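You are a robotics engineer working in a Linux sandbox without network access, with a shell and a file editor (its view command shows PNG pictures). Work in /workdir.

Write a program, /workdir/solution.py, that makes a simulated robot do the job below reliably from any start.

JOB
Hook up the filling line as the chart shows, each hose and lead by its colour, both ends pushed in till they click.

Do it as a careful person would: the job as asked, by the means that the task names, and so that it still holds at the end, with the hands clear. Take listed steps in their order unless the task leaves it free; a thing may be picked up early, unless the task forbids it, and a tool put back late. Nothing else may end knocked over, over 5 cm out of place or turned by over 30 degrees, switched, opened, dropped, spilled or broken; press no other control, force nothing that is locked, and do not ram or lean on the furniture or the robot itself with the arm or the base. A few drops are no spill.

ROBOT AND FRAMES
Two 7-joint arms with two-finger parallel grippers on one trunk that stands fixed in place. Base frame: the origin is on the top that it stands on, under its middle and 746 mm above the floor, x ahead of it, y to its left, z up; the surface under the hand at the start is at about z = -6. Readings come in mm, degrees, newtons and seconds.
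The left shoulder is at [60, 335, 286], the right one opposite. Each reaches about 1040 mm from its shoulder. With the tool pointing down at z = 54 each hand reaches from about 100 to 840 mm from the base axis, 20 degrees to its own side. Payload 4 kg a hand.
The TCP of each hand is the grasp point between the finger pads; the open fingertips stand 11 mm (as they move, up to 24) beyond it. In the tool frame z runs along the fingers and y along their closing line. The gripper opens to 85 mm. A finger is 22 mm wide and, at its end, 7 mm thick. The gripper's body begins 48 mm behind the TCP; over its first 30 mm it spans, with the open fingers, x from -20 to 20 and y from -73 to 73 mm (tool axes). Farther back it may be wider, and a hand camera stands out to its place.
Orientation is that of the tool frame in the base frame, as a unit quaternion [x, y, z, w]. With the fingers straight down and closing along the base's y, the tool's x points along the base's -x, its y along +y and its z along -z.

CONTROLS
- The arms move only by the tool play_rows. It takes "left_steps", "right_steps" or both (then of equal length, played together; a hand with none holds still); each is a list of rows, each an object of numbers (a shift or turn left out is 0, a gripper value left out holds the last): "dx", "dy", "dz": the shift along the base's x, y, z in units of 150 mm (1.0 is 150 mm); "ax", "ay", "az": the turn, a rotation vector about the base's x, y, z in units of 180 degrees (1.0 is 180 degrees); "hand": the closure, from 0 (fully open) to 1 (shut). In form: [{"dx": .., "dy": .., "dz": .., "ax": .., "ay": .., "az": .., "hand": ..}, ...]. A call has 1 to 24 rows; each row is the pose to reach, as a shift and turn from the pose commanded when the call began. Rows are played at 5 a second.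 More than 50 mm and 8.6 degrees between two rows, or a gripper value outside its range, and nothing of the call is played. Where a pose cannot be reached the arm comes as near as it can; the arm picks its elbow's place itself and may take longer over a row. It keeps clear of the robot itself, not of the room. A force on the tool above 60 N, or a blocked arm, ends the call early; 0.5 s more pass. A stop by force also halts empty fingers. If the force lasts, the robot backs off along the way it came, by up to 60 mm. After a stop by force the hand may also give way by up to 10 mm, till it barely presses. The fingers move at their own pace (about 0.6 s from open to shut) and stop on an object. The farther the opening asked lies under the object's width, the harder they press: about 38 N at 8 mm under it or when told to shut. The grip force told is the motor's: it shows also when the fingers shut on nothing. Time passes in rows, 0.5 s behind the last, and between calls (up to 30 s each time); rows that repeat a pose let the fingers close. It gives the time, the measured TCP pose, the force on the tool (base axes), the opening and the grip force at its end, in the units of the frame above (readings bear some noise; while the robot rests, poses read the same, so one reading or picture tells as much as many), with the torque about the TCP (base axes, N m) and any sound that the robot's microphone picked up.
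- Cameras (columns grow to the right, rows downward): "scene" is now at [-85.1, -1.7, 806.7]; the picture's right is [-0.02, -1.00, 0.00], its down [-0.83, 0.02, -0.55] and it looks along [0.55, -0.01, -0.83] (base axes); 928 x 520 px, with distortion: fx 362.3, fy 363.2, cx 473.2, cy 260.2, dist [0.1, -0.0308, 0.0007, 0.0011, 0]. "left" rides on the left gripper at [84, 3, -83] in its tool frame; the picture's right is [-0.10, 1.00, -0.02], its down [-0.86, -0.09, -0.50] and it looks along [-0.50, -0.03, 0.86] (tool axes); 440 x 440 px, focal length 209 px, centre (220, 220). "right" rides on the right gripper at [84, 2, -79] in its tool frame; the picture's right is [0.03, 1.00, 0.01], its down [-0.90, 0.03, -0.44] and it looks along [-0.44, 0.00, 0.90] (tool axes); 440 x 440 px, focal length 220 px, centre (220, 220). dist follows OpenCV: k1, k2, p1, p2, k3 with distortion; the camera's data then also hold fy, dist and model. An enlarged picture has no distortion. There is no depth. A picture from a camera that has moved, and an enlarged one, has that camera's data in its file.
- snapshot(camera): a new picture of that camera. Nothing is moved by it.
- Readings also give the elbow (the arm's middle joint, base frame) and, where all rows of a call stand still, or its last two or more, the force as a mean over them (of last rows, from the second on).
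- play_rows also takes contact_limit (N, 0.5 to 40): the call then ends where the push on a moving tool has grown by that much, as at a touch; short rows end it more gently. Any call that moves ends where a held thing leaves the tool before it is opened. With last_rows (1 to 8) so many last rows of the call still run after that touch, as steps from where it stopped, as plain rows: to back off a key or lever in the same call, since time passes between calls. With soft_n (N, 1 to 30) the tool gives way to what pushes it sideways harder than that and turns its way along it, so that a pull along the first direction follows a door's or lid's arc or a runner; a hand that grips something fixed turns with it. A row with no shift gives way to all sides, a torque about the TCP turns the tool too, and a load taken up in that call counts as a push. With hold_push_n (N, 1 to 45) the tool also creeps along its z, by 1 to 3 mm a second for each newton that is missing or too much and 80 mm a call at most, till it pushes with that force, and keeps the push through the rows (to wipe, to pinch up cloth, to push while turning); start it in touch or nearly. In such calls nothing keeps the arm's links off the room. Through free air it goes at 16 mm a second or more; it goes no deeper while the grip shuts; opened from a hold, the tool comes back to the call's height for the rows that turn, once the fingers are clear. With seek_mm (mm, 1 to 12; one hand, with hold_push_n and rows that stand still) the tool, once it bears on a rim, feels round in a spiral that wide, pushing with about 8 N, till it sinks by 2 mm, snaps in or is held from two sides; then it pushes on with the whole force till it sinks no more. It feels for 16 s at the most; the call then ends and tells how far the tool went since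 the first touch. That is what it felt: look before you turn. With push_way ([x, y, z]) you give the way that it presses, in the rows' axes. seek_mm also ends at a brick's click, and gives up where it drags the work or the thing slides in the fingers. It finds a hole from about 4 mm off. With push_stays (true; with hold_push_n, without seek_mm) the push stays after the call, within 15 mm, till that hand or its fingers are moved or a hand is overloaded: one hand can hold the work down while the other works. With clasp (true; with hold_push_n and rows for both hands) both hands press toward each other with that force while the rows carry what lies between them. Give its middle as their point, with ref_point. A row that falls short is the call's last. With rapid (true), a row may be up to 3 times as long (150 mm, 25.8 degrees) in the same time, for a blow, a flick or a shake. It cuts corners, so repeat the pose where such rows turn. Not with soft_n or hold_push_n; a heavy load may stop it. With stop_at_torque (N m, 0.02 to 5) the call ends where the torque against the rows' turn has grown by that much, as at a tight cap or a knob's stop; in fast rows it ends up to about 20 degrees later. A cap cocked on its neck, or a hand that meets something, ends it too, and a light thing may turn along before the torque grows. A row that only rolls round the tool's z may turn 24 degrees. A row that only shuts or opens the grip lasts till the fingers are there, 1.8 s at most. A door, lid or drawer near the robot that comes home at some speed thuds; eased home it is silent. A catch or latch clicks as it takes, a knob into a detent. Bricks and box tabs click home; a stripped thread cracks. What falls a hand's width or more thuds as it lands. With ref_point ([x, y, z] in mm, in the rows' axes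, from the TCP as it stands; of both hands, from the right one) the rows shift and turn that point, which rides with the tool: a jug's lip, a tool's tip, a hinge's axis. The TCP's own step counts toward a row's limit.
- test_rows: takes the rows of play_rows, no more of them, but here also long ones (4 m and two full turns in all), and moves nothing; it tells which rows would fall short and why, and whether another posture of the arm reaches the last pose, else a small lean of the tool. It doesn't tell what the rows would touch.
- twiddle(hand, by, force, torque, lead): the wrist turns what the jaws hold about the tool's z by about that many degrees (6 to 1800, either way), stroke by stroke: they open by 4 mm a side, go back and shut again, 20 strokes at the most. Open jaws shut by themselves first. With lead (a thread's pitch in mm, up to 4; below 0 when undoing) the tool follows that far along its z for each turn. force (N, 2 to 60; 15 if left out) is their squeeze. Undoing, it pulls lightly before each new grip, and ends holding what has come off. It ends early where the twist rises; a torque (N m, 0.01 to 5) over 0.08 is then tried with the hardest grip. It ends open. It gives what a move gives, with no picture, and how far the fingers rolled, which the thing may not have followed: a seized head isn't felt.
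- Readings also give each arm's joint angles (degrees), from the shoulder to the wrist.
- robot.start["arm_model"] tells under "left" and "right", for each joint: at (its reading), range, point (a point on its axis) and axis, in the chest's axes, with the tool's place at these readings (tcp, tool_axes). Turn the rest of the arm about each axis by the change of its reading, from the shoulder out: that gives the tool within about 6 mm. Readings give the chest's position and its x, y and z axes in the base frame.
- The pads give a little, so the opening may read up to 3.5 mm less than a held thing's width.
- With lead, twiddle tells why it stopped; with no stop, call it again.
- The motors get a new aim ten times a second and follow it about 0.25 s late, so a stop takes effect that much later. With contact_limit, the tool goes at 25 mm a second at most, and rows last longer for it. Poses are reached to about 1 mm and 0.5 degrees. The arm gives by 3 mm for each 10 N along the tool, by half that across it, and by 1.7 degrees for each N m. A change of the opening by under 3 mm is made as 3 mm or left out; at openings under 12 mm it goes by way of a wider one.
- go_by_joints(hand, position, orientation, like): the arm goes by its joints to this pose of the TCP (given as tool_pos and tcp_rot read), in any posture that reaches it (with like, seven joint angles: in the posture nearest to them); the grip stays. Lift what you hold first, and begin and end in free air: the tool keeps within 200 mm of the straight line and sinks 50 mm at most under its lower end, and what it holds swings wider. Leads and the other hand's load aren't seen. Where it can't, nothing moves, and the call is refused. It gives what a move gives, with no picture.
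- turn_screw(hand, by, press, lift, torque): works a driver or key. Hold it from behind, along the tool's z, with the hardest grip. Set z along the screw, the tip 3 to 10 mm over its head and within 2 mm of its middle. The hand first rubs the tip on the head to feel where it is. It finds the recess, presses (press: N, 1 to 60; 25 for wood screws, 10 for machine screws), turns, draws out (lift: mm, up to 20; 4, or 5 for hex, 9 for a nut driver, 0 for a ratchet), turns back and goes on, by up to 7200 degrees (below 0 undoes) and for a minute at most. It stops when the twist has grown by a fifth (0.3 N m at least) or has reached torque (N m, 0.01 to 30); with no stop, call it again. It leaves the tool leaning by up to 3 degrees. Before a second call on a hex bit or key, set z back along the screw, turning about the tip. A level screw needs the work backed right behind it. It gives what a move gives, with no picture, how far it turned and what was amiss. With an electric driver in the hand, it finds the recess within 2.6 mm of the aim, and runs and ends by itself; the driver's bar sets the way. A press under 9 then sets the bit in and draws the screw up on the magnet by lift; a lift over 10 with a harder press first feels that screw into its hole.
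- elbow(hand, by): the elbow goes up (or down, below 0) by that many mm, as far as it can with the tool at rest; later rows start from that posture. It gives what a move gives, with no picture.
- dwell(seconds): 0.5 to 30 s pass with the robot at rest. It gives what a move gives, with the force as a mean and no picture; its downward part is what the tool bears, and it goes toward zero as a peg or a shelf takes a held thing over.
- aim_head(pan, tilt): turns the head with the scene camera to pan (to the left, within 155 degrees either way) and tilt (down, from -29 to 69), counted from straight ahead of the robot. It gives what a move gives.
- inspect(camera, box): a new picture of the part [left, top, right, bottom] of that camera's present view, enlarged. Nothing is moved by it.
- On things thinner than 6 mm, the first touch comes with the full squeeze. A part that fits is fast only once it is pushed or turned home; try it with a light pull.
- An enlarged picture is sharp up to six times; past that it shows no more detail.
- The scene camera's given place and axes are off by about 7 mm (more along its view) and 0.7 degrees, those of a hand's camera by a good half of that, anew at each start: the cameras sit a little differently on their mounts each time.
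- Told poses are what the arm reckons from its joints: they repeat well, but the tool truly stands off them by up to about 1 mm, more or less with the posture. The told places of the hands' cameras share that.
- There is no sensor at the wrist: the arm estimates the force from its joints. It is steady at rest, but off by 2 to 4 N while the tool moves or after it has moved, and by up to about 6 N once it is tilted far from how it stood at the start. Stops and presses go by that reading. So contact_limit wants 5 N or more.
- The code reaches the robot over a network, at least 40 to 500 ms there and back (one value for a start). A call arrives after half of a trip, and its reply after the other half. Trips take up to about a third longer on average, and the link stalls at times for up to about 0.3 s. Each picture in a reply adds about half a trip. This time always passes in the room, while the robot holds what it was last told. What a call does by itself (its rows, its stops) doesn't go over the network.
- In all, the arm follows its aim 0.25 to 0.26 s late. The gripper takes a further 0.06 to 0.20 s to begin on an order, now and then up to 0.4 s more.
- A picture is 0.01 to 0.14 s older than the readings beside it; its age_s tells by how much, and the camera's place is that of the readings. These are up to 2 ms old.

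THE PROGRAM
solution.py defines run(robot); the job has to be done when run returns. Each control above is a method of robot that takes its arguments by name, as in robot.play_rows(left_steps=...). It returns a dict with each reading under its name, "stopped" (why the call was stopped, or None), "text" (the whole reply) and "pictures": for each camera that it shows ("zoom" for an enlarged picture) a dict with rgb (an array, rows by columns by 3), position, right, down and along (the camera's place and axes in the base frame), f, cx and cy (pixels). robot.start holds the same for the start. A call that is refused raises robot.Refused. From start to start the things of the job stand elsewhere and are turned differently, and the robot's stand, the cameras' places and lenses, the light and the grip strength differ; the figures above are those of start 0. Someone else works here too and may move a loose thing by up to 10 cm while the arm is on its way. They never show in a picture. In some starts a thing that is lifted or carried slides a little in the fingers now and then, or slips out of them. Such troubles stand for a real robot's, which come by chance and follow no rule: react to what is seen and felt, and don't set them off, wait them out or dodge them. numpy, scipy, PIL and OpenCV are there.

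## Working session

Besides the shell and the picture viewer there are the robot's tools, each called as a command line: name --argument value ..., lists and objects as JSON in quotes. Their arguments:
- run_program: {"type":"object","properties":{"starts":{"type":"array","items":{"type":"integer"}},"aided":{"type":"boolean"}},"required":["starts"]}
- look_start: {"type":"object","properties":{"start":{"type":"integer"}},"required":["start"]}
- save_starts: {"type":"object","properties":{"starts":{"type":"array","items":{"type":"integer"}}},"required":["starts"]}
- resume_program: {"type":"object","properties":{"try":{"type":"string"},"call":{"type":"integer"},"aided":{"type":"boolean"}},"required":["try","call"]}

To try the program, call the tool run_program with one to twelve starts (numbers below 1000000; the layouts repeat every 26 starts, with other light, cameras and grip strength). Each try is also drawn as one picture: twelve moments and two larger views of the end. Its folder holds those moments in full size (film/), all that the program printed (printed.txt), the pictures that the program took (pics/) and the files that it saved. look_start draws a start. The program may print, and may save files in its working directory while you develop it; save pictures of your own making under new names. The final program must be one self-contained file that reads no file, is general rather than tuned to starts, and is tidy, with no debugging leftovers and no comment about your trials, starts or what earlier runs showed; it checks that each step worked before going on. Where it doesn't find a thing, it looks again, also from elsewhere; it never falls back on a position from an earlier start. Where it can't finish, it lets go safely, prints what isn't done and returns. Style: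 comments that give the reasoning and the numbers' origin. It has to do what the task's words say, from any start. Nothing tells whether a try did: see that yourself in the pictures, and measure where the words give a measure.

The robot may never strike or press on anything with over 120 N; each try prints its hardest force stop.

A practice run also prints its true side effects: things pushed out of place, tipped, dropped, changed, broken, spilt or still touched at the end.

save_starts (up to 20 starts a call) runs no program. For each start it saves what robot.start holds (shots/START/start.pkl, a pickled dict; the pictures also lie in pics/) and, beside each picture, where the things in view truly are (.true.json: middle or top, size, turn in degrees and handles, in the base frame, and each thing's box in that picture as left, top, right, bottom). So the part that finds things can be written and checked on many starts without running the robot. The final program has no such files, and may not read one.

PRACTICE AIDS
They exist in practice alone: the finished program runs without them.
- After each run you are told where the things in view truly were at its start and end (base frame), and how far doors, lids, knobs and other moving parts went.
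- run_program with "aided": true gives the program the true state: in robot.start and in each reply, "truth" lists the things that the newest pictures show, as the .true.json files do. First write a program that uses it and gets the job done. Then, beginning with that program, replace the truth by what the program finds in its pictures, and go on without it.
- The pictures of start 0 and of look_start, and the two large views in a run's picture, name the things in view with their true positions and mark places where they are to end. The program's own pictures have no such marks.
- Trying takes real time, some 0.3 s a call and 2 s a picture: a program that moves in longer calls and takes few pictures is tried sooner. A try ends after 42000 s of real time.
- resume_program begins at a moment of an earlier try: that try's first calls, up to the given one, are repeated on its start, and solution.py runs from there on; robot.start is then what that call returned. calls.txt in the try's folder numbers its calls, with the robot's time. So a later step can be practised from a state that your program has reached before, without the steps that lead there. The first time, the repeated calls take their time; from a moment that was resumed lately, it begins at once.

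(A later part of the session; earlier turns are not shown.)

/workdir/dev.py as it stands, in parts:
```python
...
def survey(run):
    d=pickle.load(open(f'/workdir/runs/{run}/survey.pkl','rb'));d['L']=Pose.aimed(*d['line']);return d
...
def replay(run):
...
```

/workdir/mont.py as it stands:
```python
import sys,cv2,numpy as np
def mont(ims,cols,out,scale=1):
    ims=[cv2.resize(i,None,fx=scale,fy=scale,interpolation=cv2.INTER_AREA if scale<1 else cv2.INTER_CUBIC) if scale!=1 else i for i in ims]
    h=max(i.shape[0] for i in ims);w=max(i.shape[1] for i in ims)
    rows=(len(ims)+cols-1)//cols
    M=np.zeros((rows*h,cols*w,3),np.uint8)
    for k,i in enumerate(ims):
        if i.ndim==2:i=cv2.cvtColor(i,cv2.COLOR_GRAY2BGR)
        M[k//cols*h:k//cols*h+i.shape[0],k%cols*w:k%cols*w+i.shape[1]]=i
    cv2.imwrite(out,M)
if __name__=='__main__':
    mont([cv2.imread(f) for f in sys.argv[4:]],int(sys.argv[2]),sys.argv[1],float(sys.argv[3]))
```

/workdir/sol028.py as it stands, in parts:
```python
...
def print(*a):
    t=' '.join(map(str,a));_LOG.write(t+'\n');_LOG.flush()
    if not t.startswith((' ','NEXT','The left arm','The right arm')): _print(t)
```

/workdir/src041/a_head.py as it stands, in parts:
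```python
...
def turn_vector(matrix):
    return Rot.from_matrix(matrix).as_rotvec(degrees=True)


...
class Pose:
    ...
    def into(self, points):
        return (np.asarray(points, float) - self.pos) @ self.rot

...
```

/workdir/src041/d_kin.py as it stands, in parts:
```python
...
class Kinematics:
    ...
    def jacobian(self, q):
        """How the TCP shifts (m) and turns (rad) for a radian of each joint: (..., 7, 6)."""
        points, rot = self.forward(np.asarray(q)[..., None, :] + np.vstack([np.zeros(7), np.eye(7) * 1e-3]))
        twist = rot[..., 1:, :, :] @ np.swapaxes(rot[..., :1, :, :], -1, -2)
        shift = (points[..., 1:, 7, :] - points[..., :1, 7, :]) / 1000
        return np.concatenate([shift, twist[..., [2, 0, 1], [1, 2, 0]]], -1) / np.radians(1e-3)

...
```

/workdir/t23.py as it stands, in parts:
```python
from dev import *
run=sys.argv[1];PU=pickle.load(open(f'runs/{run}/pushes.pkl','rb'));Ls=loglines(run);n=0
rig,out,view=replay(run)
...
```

```bash
cd /workdir && sed -n 1,240p runs/041_start6020/log.txt | grep -v -E "^  (lying|rise|took|held|hole)" | cut -c1-240 | sed -n 1,140p
```

```text
NEXT red [(36, [-133.0, -229.0], 'right'), (28, [-76.0, 27.0], 'left')] call 40
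  HOOK left URN OUT swing -85 at [-66.  42.   8.] h85 lean 30 roll 0 endroll 30 open 28 slide 0 cost 13.9 to [-120.    0.]
  push cap 70 [-0.1  1.1] -15.0:0 -11.7:-3 -10.2:0 -9.3:3 -9.3:5 -8.8:8 -8.3:11 -5.7:10 -5.6:12 -5.5:14 -5.2:17 -5.3:20 -4.8:20 -4.2:23 -4.2:24 -3.7:24+5 -0.7:19+10 -0.7:22+10 3.9:18+15 [-2.5  3.1]
  disc [ 0.   0.6 -0.8] 0.73
  standout [ 1.1 -0.4 -0. ] h0.9 r-0.1 0.56
  disc [-0.   0.2 -0.4] 0.77
  standout [ 1.5 -0.9 -0.1] h-0.5 r-0.3 0.5
  JUDGE URN OUT False
  AGAIN right URN OUT at [-29.  -0.  46.] h0 lean 10 roll 30 endroll 30 open 26 slide 0 cost 8.0 to [-19.  -0.]
  disc [ 0.  -0.4  0.2] 0.83
  standout [-1.5 -0.1 -0.1] h1.2 r-0.8 0.67
  push cap 47 [-0.  -0.2] -2.9:0 -2.9:4 -2.9:6 -2.8:9 -3.0:10 -2.9:13 -2.9:15 -2.9:17 -2.9:20 -2.9:24 -2.9:26 -2.8:26+5 -2.8:25+10 -2.7:25+15 -2.6:24+20 -2.3:25+25 [-0.9 -0.3]
  disc [-0.   0.2 -0.4] 0.83
  standout [-0.1  0.1 -0. ] h1.0 r-0.3 0.55
  JUDGE URN OUT True
NEXT red [(20, [-234.0, -128.0], None)] call 116
  HOOK left FILTER IN swing 132 at [-226. -113.    8.] h-132 lean 5 roll 0 endroll 15 open 22 slide -38 cost 19.9 to [ -70. -100.]
  push cap 39 [0.3 0.6] -15.0:0 -12.0:-2 -10.3:3 -10.3:6 -9.5:8 -7.4:7 -6.6:11 -6.6:14 -6.1:17 -6.0:19 -4.8:22 -2.7:22 -0.8:20! [-0.2  0.5]
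  disc [0.  0.  0.4] 0.86
  standout [-0.3 -0.2  0.5] h0.1 r1.2 1.0
  JUDGE FILTER IN True
NEXT white [(20, [-132.0, -349.0], 'right'), (14, [-171.0, -713.0], 'right')] call 163
  HOOK right SWITCH START swing 57 at [-160. -714.    7.] h-57 lean 10 roll 0 endroll 0 open 26 slide 0 cost 2.4 to [-120. -590.]
  push cap 31 [ 0.1 -0.2] -16.9:0 -13.3:1 -11.8:3 -10.0:7 -7.8:7 -6.5:8 -5.8:11 -4.9:15 -4.1:16 -1.4:16! -0.0:17! [0.1 0.3]
  disc [0.  0.  0.4] 0.91
  standout [-0.2 -0.   0.5] h-0.1 r1.1 0.98
  JUDGE SWITCH START True
NEXT white [(7, [-130.0, -348.0], 'right')] call 198
  HOOK right PUMP START swing -45 at [-118. -340.    7.] h45 lean 10 roll 0 endroll 0 open 26 slide 0 cost 1.5 to [-120. -360.]
  push cap 41 [ 0.3 -0.3] -17.6:0 -14.5:1 -12.4:4 -10.7:6 -7.5:5 -6.6:8 -5.8:10 -5.1:14 -1.6:14! -0.5:15! [-0.1  0.3]
  disc [-0.  -0.2  0.2] 0.88
  standout [-0.  -0.   0.4] h-0.2 r1.1 0.91
  JUDGE PUMP START True
NEXT black [(32, [-261.0, -413.0], 'right'), (13, [-77.0, -754.0], 'left')] call 231
  HOOK left BATTERY POWER swing 105 at [ -64. -757.    7.] h-105 lean 10 roll 0 endroll 0 open 26 slide 0 cost 4.3 to [ -70. -665.]
  push cap 34 [-0.   0.5] -12.7:0 -9.8:-1 -7.5:4 -6.1:3 -5.3:8 -4.8:12 -4.3:13 -2.2:14 0.1:15! [0.1 0. ]
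  disc [ 0.   0.  -0.4] 0.77
  standout [0.6 0.  0.1] h-0.0 r-0.0 0.91
  JUDGE BATTERY POWER True
NEXT black [(5, [-297.0, -377.0], 'right')] call 265
  HOOK right PUMP POWER swing -107 at [-289. -371.    7.] h107 lean 10 roll 0 endroll 0 open 26 slide 0 cost 3.5 to [ -70. -405.]
  push cap 38 [-0.5  0. ] -12.2:0 -9.6:1 -7.3:3 -5.9:5 -5.0:7 -3.9:10 -0.3:12! [0.3 0. ]
  disc [-0.   0.2  0. ] 0.89
  standout [-0.3  0.   0.3] h-0.3 r0.6 0.93
  JUDGE PUMP POWER True
NEXT yellow [(24, [-264.0, -177.0], 'left'), (23, [-202.0, 72.0], 'left')] call 296
  HOOK left FILTER OUT swing -76 at [-194.   86.    8.] h76 lean 30 roll 0 endroll 0 open 28 slide 0 cost 8.1 to [-120. -150.]
  push cap 41 [ 0.4 -0.2] -15.1:0 -12.1:0 -10.6:3 -10.4:7 -9.6:9 -7.9:11 -7.3:12 -6.8:15 -6.4:19 -6.3:21 -5.8:22 -5.7:25 -4.9:28 -4.1:29 -2.2:31 -0.4:26+5 -0.3:29+5 0.3:31+5 3.7:27+10 [-0.3  3.6]
  disc [ 0.   0.  -0.2] 0.76
  standout [-0.1 -0.4 -0.2] h1.0 r-0.7 0.66
  disc [-0.  -0.2 -0.2] 0.87
  standout [-0.5 -0.1 -0.2] h1.0 r-0.9 0.56
  JUDGE FILTER OUT False
  AGAIN right FILTER OUT at [ -29. -150.   46.] h0 lean 10 roll 15 endroll 15 open 26 slide 0 cost 7.1 to [ -19. -150.]
  disc [0.  0.  0.2] 0.89
  standout [-1.4  0.2 -0.1] h-0.4 r-0.8 0.58
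  push cap 44 [-0.5  0.3] -3.2:0 -3.1:3 -3.0:6 -3.1:10 -3.1:13 -3.2:15 -3.2:18 -3.1:21 -3.1:24 -3.1:27 -3.1:27+5 -3.1:26+10 -3.0:28+15 -2.7:26+20 -2.7:26+25 [-0.9  0. ]
  disc [0.  0.  0.4] 0.89
  standout [-1.4 -0.1 -0.2] h0.7 r-1.0 0.62
  JUDGE FILTER OUT True
NEXT yellow [(10, [-257.0, -203.0], 'right')] call 375
  HOOK right PUMP IN swing 164 at [-251. -190.    8.] h-164 lean 10 roll 0 endroll 0 open 28 slide 0 cost 6.2 to [ -70. -220.]
  push cap 30 [-0.6  0.3] -14.7:0 -12.4:-0 -10.3:2 -9.0:5 -8.3:7 -6.0:7 -5.7:10 -5.1:13 -4.6:17 -4.1:21 -0.1:19! [0.4 0.4]
  disc [-0.  -0.2  0.2] 0.88
  standout [-0.3  0.1  0.5] h-0.3 r1.0 1.0
  JUDGE PUMP IN True
NEXT green [(5, [-326.0, -653.0], 'right'), (4, [-398.0, -320.0], 'right')] call 411
  HOOK right PUMP B swing -133 at [-394. -314.    8.] h133 lean 10 roll 0 endroll 0 open 28 slide 0 cost 2.7 to [-120. -310.]
  push cap 41 [-0.2  0.2] -14.9:0 -12.2:0 -10.0:2 -9.7:4 -9.4:7 -6.9:10 -6.7:13 -5.8:16 -5.3:17 -5.1:21 -4.2:23 -1.9:24! [0.  0.5]
  disc [0.  0.  0.2] 0.89
  standout [-0.1 -0.   0.4] h-0.0 r1.1 1.0
  JUDGE PUMP B True
NEXT green [(7, [-305.0, -518.0], 'right')] call 447
  HOOK right NOZZLES B swing 127 at [-297. -513.    8.] h-127 lean 10 roll 0 endroll 0 open 28 slide 0 cost 2.8 to [-120. -520.]
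  push cap 52 [-0.2 -0.1] -15.1:0 -11.5:0 -10.2:2 -8.9:5 -6.5:6 -5.8:11 -5.3:14 -4.6:19 -3.3:23 -0.6:20! [0.2 0.1]
  disc [-0.  -0.2 -0.2] 0.79
  standout [0.7 0.2 0.5] h0.1 r1.3 1.0
  JUDGE NOZZLES B True
NEXT blue [(5, [-321.0, -259.0], 'left'), (22, [-240.0, 85.0], 'left'), (78, [6.0, -41.0], None)] call 481
  HOOK left NOZZLES A swing 77 at [-316. -245.    8.] h-77 lean 10 roll 0 endroll 0 open 28 slide 0 cost 2.7 to [-120. -475.]
  push cap 38 [-0.2 -0.5] -14.1:0 -11.3:-1 -9.9:1 -9.4:5 -8.6:11 -6.0:11 -5.7:15 -5.0:20 -3.4:19 -1.0:19! -0.1:23! [-0. -0.]
  disc [ 0.   0.  -0.2] 0.79
  standout [0.7 0.1 0.5] h0.1 r1.0 1.0
  JUDGE NOZZLES A True
NEXT blue [(8, [-296.0, -271.0], 'right')] call 521
  HOOK right PUMP A swing -122 at [-288. -262.    8.] h122 lean 10 roll 0 endroll 0 open 28 slide 0 cost 2.8 to [-120. -265.]
  push cap 36 [-0.6  0.1] -15.6:0 -12.6:-1 -9.9:0 -9.0:3 -6.7:3 -5.9:6 -5.5:10 -5.0:12 -4.4:16 -1.4:15 0.2:18! [ 0.4 -0.2]
  disc [-0.   0.2  0.2] 0.88
  standout [0.  0.1 0.4] h-0.1 r0.9 1.0
  JUDGE PUMP A True
  disc [-0.  -0.2  0.2] 0.89
  standout [-1.6  1.3 -0.6] h1.6 r-2.6 0.74
  JUDGE URN OUT True
  disc [-0.  -0.2 -0.2] 0.89
  standout [-0.3 -0.4  0.3] h0.3 r0.7 0.99
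  JUDGE FILTER IN True
  disc [-0.  -1.   2.6] 0.89
  standout [-3.   0.5 -0.5] h-0.1 r-2.1 1.0
  JUDGE FILTER OUT False
  disc [-0.  -0.6  0.8] 0.88
  standout [ 0.  -0.1  0.1] h-0.4 r0.1 1.0
  JUDGE PUMP IN True
  disc [-0.  -0.6  0.2] 0.89
  standout [0.  0.  0.1] h-0.4 r0.0 1.0
  JUDGE PUMP A True
  disc [ 0.  -0.4  1. ] 0.88
  standout [-0.2 -0.2  0.2] h0.6 r0.3 1.0
  JUDGE PUMP B True
  disc [ 0.  -0.4  0.4] 0.87
  standout [0.  0.  0.1] h0.2 r0.3 0.93
  JUDGE PUMP START True
  disc [ 0.  -0.8  1.2] 0.88
  standout [-0.4  0.  -0. ] h-0.1 r-0.2 0.93
  JUDGE PUMP POWER True
  disc [-0.  -0.2  0.2] 0.86
  standout [0.  0.2 0.1] h0.0 r-0.1 0.98
  JUDGE NOZZLES A True
  disc [ 0.  -0.4  0. ] 0.86
  standout [0.  0.3 0.1] h0.2 r0.0 0.96
  JUDGE NOZZLES B True
  disc [-0.  -0.2  1. ] 0.93
  standout [ 0.1 -0.2  0.2] h-0.5 r0.3 0.95
  JUDGE SWITCH START True
  disc [-0.   0.2  0.6] 0.9
  standout [ 0.3 -0.1  0.2] h-0.2 r0.6 0.97
  JUDGE BATTERY POWER True
  AGAIN left FILTER OUT at [ -29. -150.   46.] h0 lean 10 roll 15 endroll 15 open 26 slide 0 cost 6.9 to [ -19. -150.]
  disc [-0.   0.4  1. ] 0.89
  standout [-1.3  0.1 -0.6] h0.6 r-2.8 0.87
  push cap 45 [-0.  -0.4] -3.4:0 -3.4:4 -3.3:8 -3.4:11 -3.3:14 -3.7:17 -3.7:20 -3.6:24 -3.6:25 -3.4:26+5 -3.3:29+5 0.9:23+10! [ 0.5 -2.3]
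  disc [0.  0.  0.2] 0.89
  standout [0.8 0.1 0. ] h0.8 r-0.5 0.95
  JUDGE FILTER OUT True
  disc [-0.   0.8 -1. ] 0.89
  standout [-0.9  0.3 -0.6] h2.7 r-2.8 0.73
  JUDGE URN OUT True
  disc [0.  0.  0.2] 0.9
  standout [-0.2 -0.3  0.5] h-0.1 r1.5 0.98
  JUDGE FILTER IN True
  disc [-0.   0.2  0.4] 0.9
```

```bash
cd /workdir && ls runs/041_start6020 | grep -v map; ls runs/041_start6020/pics | tail -5; ls runs/041_start6020/pics | wc -l; tail -5 runs/041_start6020/calls.txt | cut -c1-300; cat dev.py | head -80
```

```text
calls.txt
film
film.png
final.png
log.pkl
log.txt
pics
printed.txt
pushes.pkl
solution.py
survey.pkl
678_zoom.png
681_zoom.json
681_zoom.png
684_zoom.json
684_zoom.png
266
624 1000.0 s go_by_joints
625 1000.0 s inspect
626 1002.9 s go_by_joints
627 1005.6 s go_by_joints
628 1005.6 s inspect
import glob,pickle,json,sys,time
for f in sorted(glob.glob('/workdir/src/*.py')): exec(compile(open(f).read(),f,'exec'))
from mont import mont
def start(s): return pickle.load(open(f'/workdir/shots/{s}/start.pkl','rb'))
np.set_printoptions(precision=2,suppress=True,linewidth=170)
import os
def pic(path):
    j=json.load(open(path[:-4]+'.json'));j=dict(j);j['rgb']=cv2.imread(path)[:,:,::-1].copy();return j
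def pics(run,kind=''): return sorted(glob.glob(f'/workdir/runs/{run}/pics/*{kind}.png'),key=lambda p:int(os.path.basename(p).split('_')[0]))
def survey(run):
    d=pickle.load(open(f'/workdir/runs/{run}/survey.pkl','rb'));d['L']=Pose.aimed(*d['line']);return d
def bgr(x): return np.clip(x,0,255).astype(np.uint8)[...,::-1].copy()
class Fake:
    "replays a run's state at the call that made a given picture"
    class Refused(Exception): pass
def replay(run):
    log=pickle.load(open(f'/workdir/runs/{run}/log.pkl','rb'));files=[p for p in pics(run) if not os.path.basename(p).startswith('000')]
    f=Fake();f.start=dict(log[0][2]);f.start['pictures']={c:pic(f'/workdir/runs/{run}/pics/000_{c}.png') for c in ('left','right','scene')}
    rig=Rig(f);out=[];rd=dict(f.start);k=0
    if os.path.exists(f'/workdir/runs/{run}/survey.pkl'):
        d=survey(run);rig.line=d['L']
        for n,a in rig.arms.items(): a.mount_error=Pose(*d['mounts'][n])
    for i,(n,a,rep) in enumerate(log[1:]):
        rd=dict(rd);rd.update(rep)
        for c in rep['pictures']:
            if k<len(files): out.append((i+1,a.get('camera',c),files[k],rd));k+=1
    def view(j):
        i,cam,fn,rd=out[j];rig.readings=rd;v=View(pic(fn));arm=rig.arms.get(cam)
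        if arm is not None: v.pose=v.told@arm.mount_error
        rig._mask_robot(v,arm);return v
    return rig,out,view
def truth(s):
    j=json.load(open(glob.glob(f'/workdir/shots/{s%26}/**/*scene.true.json',recursive=True)[0]))
    return [t for t in (j if isinstance(j,list) else j['things']) if 'plug' in t['name'] or 'coupler' in t['name']]
DRAW={'red':(0,0,255),'yellow':(0,255,255),'blue':(255,120,0),'green':(0,255,0),'white':(255,0,255),'black':(255,255,0)}
def drawmap(m,found):
    im=bgr(m.ratio*120);im[~m.shown]//=2
    P=lambda p:tuple(np.round(((m.line.into(p)[:2]-(m.FAR,m.RIGHT))/m.CELL)[::-1]).astype(int).tolist())
    for s in found:
        cv2.arrowedLine(im,P(s.pose.out([-29,0,0])),P(s.pose.out([25,0,0])),(255,0,255),1,tipLength=0.2)
        for p in s.path[::2]: cv2.circle(im,P(p),1,DRAW[s.colour],-1)
    return im[::-1,::-1].copy()
def P(p): return f"{p.pos.round(1)} h{p.heading:.1f} r{p.rise:.1f}"
exec(open('/workdir/devrec.py').read().split('def describe')[1].split('def final_picture')[0].join(['def describe','']))
WIRING={'red':[0,1],'yellow':[2,3],'blue':[4,8],'green':[5,9],'white':[6,10],'black':[7,11]}
def job_of(rig):
    J=Job.__new__(Job);J.rig=rig;J.arms=list(rig.arms.values());J.survey=Survey(rig);J.wiring=WIRING;J.loose=[];J.visited=[];J.snags=[];J.last_seen={};J.rng=np.random.default_rng(0);J.lost={c:0 for c in COLOURS};J.attempts=dict(J.lost);return J
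def at_call(out,c): return [j for j,o in enumerate(out) if o[0]==c][0]
def loglines(run): return open(f'/workdir/runs/{run}/log.txt').read().splitlines()
def show(run,calls,cols=4,h=330):
    rig,out,view=replay(run);ims=[]
    for i,cam,fn,rd in out:
        if i in calls:
            im=cv2.imread(fn);s=h/max(im.shape[:2]);im=cv2.resize(im,None,fx=s,fy=s,interpolation=cv2.INTER_AREA);c=np.zeros((h,h,3),np.uint8);c[:im.shape[0],:im.shape[1]]=im[:h,:h]
            cv2.putText(c,f'{run[4:]} {i} {cam}',(3,14),0,0.45,(255,0,255),1);ims.append(c)
    return ims
def sheet(ims,cols=4,fn='/workdir/v/a.png'):
    ims=list(ims)+[np.zeros_like(ims[0])]*(-len(ims)%cols);cv2.imwrite(fn,np.vstack([np.hstack(ims[i:i+cols]) for i in range(0,len(ims),cols)]))
```

```bash
cd /workdir && for d in runs/03[1-9]_* runs/04*; do [ -f $d/log.txt ] && awk -v d=$d '/AGAIN/{a=$0; f=1} f&&/push cap/{print d, substr(a,1,70); print "     ", $0; f=0}' $d/log.txt; done | cut -c1-230
```

```text
runs/033_start3028   AGAIN left NOZZLES B at [ -29. -520.   46.] h0 lean 10 roll -30 endr
        push cap 47 [0.1 0.3] -2.4:0 -2.3:3 -2.2:6 -2.0:9 -2.1:15 -2.0:17 -1.9:20 -0.3:20! [-1.3 -0.5]
runs/033_start3028   AGAIN right SWITCH START at [ -29. -590.   46.] h0 lean 10 roll 0 en
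        push cap 29 [-0.4  0.8] -17.0:0 -14.0:-1 -11.2:-0 -8.9:2 -6.7:5 -3.9:4 -2.7:6 -1.6:8 -0.9:10 3.3:8! [-0.2 -1.6]
runs/033_start3054   AGAIN left NOZZLES B at [ -29. -520.   46.] h0 lean 10 roll -30 endr
        push cap 48 [0.1 0.1] -5.2:0 -5.0:3 -4.8:5 -5.0:9 -4.9:11 -4.9:13 -4.9:16 -4.8:19 -4.8:21 -4.7:24 -3.5:25 -0.2:23+5! [-0.5 -0.3]
runs/034_start3026   AGAIN left PUMP A at [ -29. -265.   46.] h-0 lean 10 roll 15 endroll
        push cap 41 [ 0.3 -0.5] -2.7:0 -2.6:4 -2.3:8 -2.3:11 -2.3:14 -2.3:17 -2.3:20 -2.3:23 -2.2:26 -2.2:29 -0.2:29+5! [ 0.6 -0.5]
runs/034_start3028   AGAIN left NOZZLES B at [ -29. -520.   46.] h0 lean 10 roll -30 endr
        push cap 48 [-0.3 -0.6] -2.7:0 -2.8:5 -2.7:8 -3.0:11 -3.0:13 -2.9:16 -2.9:18 -1.3:19 0.7:19! [-0.5 -1.2]
runs/034_start3028   AGAIN right SWITCH START at [ -29. -590.   46.] h0 lean 10 roll 0 en
        push cap 46 [0.8 1.6] -6.4:0 -6.2:4 -5.0:8 -4.8:11 -4.7:15 -4.9:21 -4.8:27 -4.9:31 1.4:27! [0.6 4.8]
runs/034_start3054   AGAIN left NOZZLES B at [ -29. -520.   46.] h0 lean 10 roll -30 endr
        push cap 48 [0.  0.1] -2.9:0 -2.8:3 -2.8:7 -2.7:9 -2.7:12 -2.7:15 -2.9:17 -2.8:20 -2.8:23 -2.2:24 0.1:22+5! [-0.8 -0.6]
runs/037_start5020   AGAIN right FILTER IN at [ -29. -100.   46.] h-0 lean 10 roll 0 endr
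        push cap 39 [ 0.8 -0.9] -3.3:0 -3.3:4 -3.4:8 -3.3:13 -3.4:17 -3.4:21 -3.3:25 -3.2:28 -3.1:32 -3.0:34 0.6:32+5! [ 0.7 -3.4]
runs/037_start5032   AGAIN left URN OUT at [-29.   0.  46.] h0 lean 10 roll 30 endroll 30
        push cap 43 [ 0.6 -0.3] -3.1:0 -3.2:3 -3.2:6 -3.2:10 -3.1:12 -3.1:15 -3.1:18 -3.0:21 -3.0:23 -2.8:23+5 1.1:19+10! [ 0.9 -2.1]
runs/041_start6006   AGAIN right URN OUT at [-29.  -0.  46.] h-0 lean 10 roll 30 endroll 
        push cap 49 [-0.7 -1.1] -1.8:0 -1.7:3 -1.6:5 -1.6:8 -1.7:11 -1.8:13 -1.8:14 -1.8:17 -1.7:19 -1.6:21 -1.5:24 -1.4:24+5 -1.0:25+10 2.5:23+15! [ 0.4 -0.7]
runs/041_start6006   AGAIN right FILTER OUT at [ -29. -150.   45.] h-0 lean 10 roll 15 en
        push cap 44 [ 0.5 -0.2] -2.0:0 -2.0:3 -1.9:6 -1.9:9 -1.9:12 -2.0:14 -2.0:18 -1.9:21 -1.9:24 -1.8:27 -1.8:30 1.7:27+5! [ 1.5 -0.2]
runs/041_start6020   AGAIN right URN OUT at [-29.  -0.  46.] h0 lean 10 roll 30 endroll 3
        push cap 47 [-0.  -0.2] -2.9:0 -2.9:4 -2.9:6 -2.8:9 -3.0:10 -2.9:13 -2.9:15 -2.9:17 -2.9:20 -2.9:24 -2.9:26 -2.8:26+5 -2.8:25+10 -2.7:25+15 -2.6:24+20 -2.3:25+25 [-0.9 -0.3]
runs/041_start6020   AGAIN right FILTER OUT at [ -29. -150.   46.] h0 lean 10 roll 15 end
        push cap 44 [-0.5  0.3] -3.2:0 -3.1:3 -3.0:6 -3.1:10 -3.1:13 -3.2:15 -3.2:18 -3.1:21 -3.1:24 -3.1:27 -3.1:27+5 -3.1:26+10 -3.0:28+15 -2.7:26+20 -2.7:26+25 [-0.9  0. ]
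runs/041_start6020   AGAIN left FILTER OUT at [ -29. -150.   46.] h0 lean 10 roll 15 endr
        push cap 45 [-0.  -0.4] -3.4:0 -3.4:4 -3.3:8 -3.4:11 -3.3:14 -3.7:17 -3.7:20 -3.6:24 -3.6:25 -3.4:26+5 -3.3:29+5 0.9:23+10! [ 0.5 -2.3]
```

```bash
cd /workdir && cat > t50.py <<'E'
from dev import *
run=sys.argv[1]
Pp=pickle.load(open(f'runs/{run}/pushes.pkl','rb'));S=survey(run);L=S['L']
rig,out,view=replay(run)
for n in map(int,sys.argv[2:]):
    name,home,axis,log=Pp[n];arm=rig.arms[name]
    print(n,name,L.into(home))
    for aim,arot,pos,rot,f,t,j in log:
        J=arm.kin.jacobian(j)
        print(' aim',((aim-home)@L.rot).round(1),'pos',((pos-home)@L.rot).round(1),'rot',(turn_vector(rot@log[0][3].T)@L.rot).round(1),'F',((f-log[0][4])@L.rot).round(0),'T',(np.array(t)@L.rot).round(2),'tau',(J[:,:3]@(log[0][4]-f)).round(1))
    print(' joints',j, 'per N', (J[:,:3]@axis).round(2))
E
python3 t50.py 041_start6020 1 8 14; grep -n "JOINT_GIVE\|HARDEST_PUSH =\|USUAL_PUSH =\|JOINT_STRENGTH\|def strength" -A1 src/d_kin.py | head -50
```

```text
1 right [-44.48  -9.22  61.67]
 aim [-2.4  0.2  0.1] pos [-2.9 -0.  -0.2] rot [0. 0. 0.] F [0. 0. 0.] T [-0.01  0.13 -0.02] tau [0. 0. 0. 0. 0. 0. 0.]
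 aim [0.6 0.2 0.1] pos [-2.9 -0.3 -0.3] rot [ 0.5 -0.   0.1] F [-4.  0.  1.] T [-0.11 -0.01 -0.05] tau [-3.1  1.3  1.8  1.5  0.6  0.9  0. ]
 aim [ 3.6  0.3 -0. ] pos [-2.9 -0.4 -0.3] rot [ 0.6 -0.   0.2] F [-6. -1.  1.] T [-0.1  -0.01 -0.07] tau [-4.8  1.3  3.   1.7  1.   1.  -0. ]
 aim [ 6.6  0.6 -0.2] pos [-2.8 -0.2  0. ] rot [0.1 0.2 0.1] F [-9.  1.  1.] T [-0.05  0.04  0.13] tau [-6.8  2.2  4.1  3.2  1.3  2.   0. ]
 aim [ 9.6  0.9 -0.4] pos [-3.  -0.2 -0.1] rot [ 0.1 -0.2 -0.1] F [-10.  -1.   1.] T [-0.02  0.33  0.22] tau [-7.7  2.   4.7  2.9  1.6  1.7  0. ]
 aim [12.6  1.2 -0.6] pos [-2.9 -0.4  0. ] rot [ 0.2 -0.2  0. ] F [-13.   0.   1.] T [0.01 0.28 0.26] tau [-9.8  2.5  6.   4.   2.   2.5  0. ]
 aim [15.6  1.5 -0.8] pos [-2.9 -0.4  0. ] rot [ 0.3 -0.   0.1] F [-15.   1.   1.] T [0.   0.23 0.36] tau [-11.4   3.    7.    4.9   2.3   3.1   0. ]
 aim [18.6  1.8 -1. ] pos [-2.9 -0.4  0. ] rot [ 0.4 -0.1 -0.1] F [-17.  -0.   1.] T [0.01 0.33 0.33] tau [-13.3   2.8   8.3   4.9   2.8   3.2   0. ]
 aim [21.6  2.1 -1.2] pos [-2.9 -0.3  0. ] rot [ 0.2 -0.1 -0.2] F [-20.   2.   1.] T [-0.    0.31  0.3 ] tau [-15.1   3.3   9.4   6.2   3.2   4.1   0. ]
 aim [24.7  2.4 -1.3] pos [-2.9 -0.4 -0.1] rot [ 0.3 -0.1 -0.4] F [-24.   1.   0.] T [-0.11  0.29  0.26] tau [-17.7   3.3  11.1   6.8   3.8   4.6   0. ]
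 aim [27.7  2.7 -1.5] pos [-2.9 -0.5  0. ] rot [ 0.3 -0.2 -0.3] F [-26.   2.   0.] T [-0.09  0.29  0.25] tau [-19.4   3.8  12.1   7.8   4.1   5.2   0. ]
 aim [27.7  2.7 -1.5] pos [-2.8 -0.5  0. ] rot [ 0.2 -0.3  0.1] F [-26.   3.   0.] T [-0.02  0.28  0.34] tau [-19.4   3.9  12.1   7.9   4.1   5.3   0. ]
 aim [27.7  2.7 -1.5] pos [-2.8 -0.7 -0.2] rot [ 0.5 -0.2 -0.2] F [-25.   2.   1.] T [-0.08  0.51  0.42] tau [-18.3   4.1  11.4   7.5   3.8   4.9   0. ]
 aim [27.7  2.7 -1.5] pos [-2.7 -0.8 -0.2] rot [ 0.4 -0.2 -0.1] F [-25.   2.   0.] T [-0.06  0.56  0.37] tau [-18.4   3.4  11.6   7.3   3.9   4.7   0. ]
 aim [27.7  2.7 -1.5] pos [-2.6 -0.8 -0.2] rot [ 0.3 -0.3 -0.1] F [-24.   1.  -0.] T [-0.14  0.6   0.48] tau [-18.5   2.7  11.8   6.5   4.1   4.3   0. ]
 aim [27.7  2.7 -1.5] pos [-2.3 -0.9 -0.3] rot [ 0.3 -0.1 -0.1] F [-25.   1.  -0.] T [-0.31  0.39  0.34] tau [-19.1   2.7  12.2   6.7   4.2   4.5   0. ]
 joints [32.9 66.6 16.8 50.3  9.8 41.6 55. ] per N [-0.76  0.12  0.49  0.26  0.17  0.18  0.  ]
8 right [ -44.47 -154.78   63.51]
 aim [-2.1 -0.1 -0.4] pos [-3.2 -0.5  0.3] rot [0. 0. 0.] F [0. 0. 0.] T [-0.32 -0.   -0.18] tau [0. 0. 0. 0. 0. 0. 0.]
 aim [ 0.9 -0.1 -0.4] pos [-3.1 -0.6  0.3] rot [-0.   0.2  0.1] F [-3.  1.  0.] T [-0.37 -0.06 -0.2 ] tau [-1.6  0.7  1.3  1.4  0.4  0.9  0. ]
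 aim [ 3.9  0.1 -0.5] pos [-3.  -0.8  0.4] rot [0.1 0.4 0.3] F [-6.  1.  0.] T [-0.38 -0.04 -0.19] tau [-3.8  0.9  3.1  1.8  1.1  1.2  0. ]
 aim [ 6.9  0.4 -0.6] pos [-3.1 -0.9  0.4] rot [-0.2 -0.2  0.5] F [-10.   4.  -0.] T [-0.58  0.17 -0.19] tau [-5.5  1.8  4.4  4.2  1.5  2.9  0. ]
 aim [10.   1.5 -0.4] pos [-3.1 -0.8  0.4] rot [-0.1 -0.1  0.5] F [-13.   2.  -0.] T [-0.64  0.13 -0.18] tau [-7.7  1.7  6.3  3.9  2.2  2.7  0. ]
 aim [13.   1.9 -0.5] pos [-3.2 -0.8  0.3] rot [-0.3 -0.2  0. ] F [-15.   3.   0.] T [-0.74  0.29 -0.01] tau [-8.8  2.6  7.1  5.3  2.4  3.6  0. ]
 aim [16.1  2.7 -0.4] pos [-3.2 -0.7  0.4] rot [-0.3 -0.2  0. ] F [-18.   2.   0.] T [-0.73  0.27 -0.09] tau [-10.8   2.7   8.9   5.5   3.1   3.8   0. ]
 aim [19.1  3.1 -0.4] pos [-3.1 -0.7  0.4] rot [-0.2 -0.1 -0.1] F [-21.   1.   0.] T [-0.71  0.32 -0.07] tau [-12.7   2.9  10.5   5.9   3.7   4.    0. ]
 aim [22.1  3.4 -0.6] pos [-3.1 -0.7  0.4] rot [-0.2 -0.1 -0.1] F [-24.   2.   0.] T [-0.72  0.45 -0.06] tau [-14.3   3.4  11.8   6.9   4.2   4.7   0. ]
 aim [25.2  3.9 -0.6] pos [-3.1 -0.8  0.4] rot [-0.2 -0.2  0. ] F [-27.   2.   0.] T [-0.52  0.49 -0.02] tau [-16.3   3.6  13.4   7.4   4.8   5.1   0. ]
 aim [25.2  3.9 -0.6] pos [-3.1 -0.7  0.3] rot [-0.3 -0.2 -0.1] F [-27.   0.   0.] T [-0.47  0.52  0.03] tau [-16.5   3.3  13.7   6.8   4.9   4.8   0. ]
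 aim [25.2  3.9 -0.6] pos [-3.1 -0.7  0.3] rot [-0.1 -0.2 -0. ] F [-26.   0.   0.] T [-0.53  0.6   0.03] tau [-16.2   3.6  13.4   6.9   4.8   4.7   0. ]
 aim [25.2  3.9 -0.6] pos [-3.  -0.9  0.3] rot [-0.1 -0.4  0.1] F [-28.  -0.   0.] T [-0.4   0.41 -0.1 ] tau [-17.2   3.6  14.2   6.9   5.1   4.8  -0. ]
 aim [25.2  3.9 -0.6] pos [-2.7 -0.9  0.3] rot [-0.3 -0.2  0. ] F [-26.  -2.   1.] T [-0.31  0.67  0.08] tau [-16.1   3.2  13.4   5.9   4.9   3.9  -0. ]
 aim [25.2  3.9 -0.6] pos [-2.7 -0.9  0. ] rot [-0.3 -0.2  0. ] F [-26.  -3.  -0.] T [-0.06  0.66  0.13] tau [-16.5   2.5  13.9   5.3   5.1   3.7  -0. ]
 joints [34.7 55.  10.3 69.9  9.7 47.2 56.1] per N [-0.62  0.12  0.51  0.25  0.19  0.17  0.  ]
14 left [ -44.47 -154.78   63.51]
 aim [-1.8 -0.   0. ] pos [-3.4 -0.  -0.4] rot [0. 0. 0.] F [0. 0. 0.] T [ 0.    0.   -0.17] tau [0. 0. 0. 0. 0. 0. 0.]
 aim [ 1.2 -0.   0. ] pos [-3.4  0.1 -0.3] rot [-0.1  0.1 -0.1] F [-4. -2.  1.] T [-0.01  0.   -0.19] tau [ 1.3  0.1 -1.  -1.3 -0.5 -0.9 -0. ]
 aim [ 4.3 -0.6  0.4] pos [-3.3  0.2 -0.4] rot [-0.2  0.2  0.1] F [-8. -2.  2.] T [-0.03  0.05 -0.21] tau [ 3.7 -0.4 -2.8 -2.3 -1.2 -1.5 -0. ]
 aim [ 7.4 -1.7  1.1] pos [-3.4  0.3 -0.8] rot [-0.  -0.   0.3] F [-11.  -2.   2.] T [ 0.01  0.06 -0.16] tau [ 5.4 -0.6 -4.1 -3.3 -1.7 -2.  -0. ]
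 aim [10.5 -2.8  1.9] pos [-3.3  0.2 -0.8] rot [-0.2 -0.1  0.5] F [-14.  -2.   3.] T [-0.02  0.07 -0.16] tau [ 7.5 -0.6 -5.7 -4.  -2.4 -2.4 -0. ]
 aim [13.8 -3.9  2.7] pos [-3.7  0.6 -1. ] rot [ 0.2 -0.3  0.2] F [-17.  -1.   2.] T [-0.16  0.16 -0.11] tau [ 9.7 -1.7 -7.4 -5.1 -3.  -2.7 -0. ]
 aim [16.8 -4.9  3.4] pos [-3.7  0.6 -1.1] rot [-0.  -0.4  0.2] F [-20.  -0.   1.] T [-0.09  0.19 -0.05] tau [11.9 -2.6 -9.1 -6.1 -3.7 -3.1 -0. ]
 aim [19.8 -5.9  4.1] pos [-3.6  0.6 -0.9] rot [-0.1 -0.3  0.1] F [-24.  -0.   1.] T [-0.2   0.18 -0.09] tau [ 13.7  -3.1 -10.4  -7.   -4.3  -3.6  -0. ]
 aim [22.8 -6.8  4.8] pos [-3.6  0.7 -1.2] rot [ 0.1 -0.4  0.2] F [-25.  -2.   1.] T [0.14 0.28 0.07] tau [ 13.8  -3.8 -10.5  -8.2  -4.3  -4.3  -0. ]
 aim [22.8 -6.8  4.8] pos [-3.4  0.6 -1.3] rot [ 0.1 -0.4  0.2] F [-26.  -1.  -0.] T [ 0.09  0.16 -0.01] tau [ 14.7  -4.5 -11.1  -8.6  -4.6  -4.3  -0. ]
 aim [25.8 -7.8  5.5] pos [-3.3  0.6 -1.3] rot [ 0.  -0.4  0.3] F [-29.  -2.   0.] T [ 0.08  0.15 -0.06] tau [ 16.5  -4.6 -12.5  -9.4  -5.1  -4.8  -0. ]
 aim [25.8 -7.8  5.5] pos [ 0.9  0.5 -2.3] rot [-0.2 -0.4  0.2] F [-23.   2.   0.] T [-0.12  0.49  0.14] tau [ 14.2  -2.9 -10.8  -6.3  -4.4  -3.   -0. ]
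 joints [  38.8   59.6    9.9   59.5  -10.9   43.6 -119.9] per N [ 0.58 -0.15 -0.44 -0.31 -0.18 -0.15 -0.  ]
3:JOINT_GIVE = np.array([1.05, 0.4, 1.1, 1.25, 3.2, 2.5, 2.5]) / 1000  # radians for each N m, as the joints read under load
4-
--
41:    def strength(self, q, way):
42-        """How hard the tool can push that way: a wrist joint stalls at a good 8 N m."""
```

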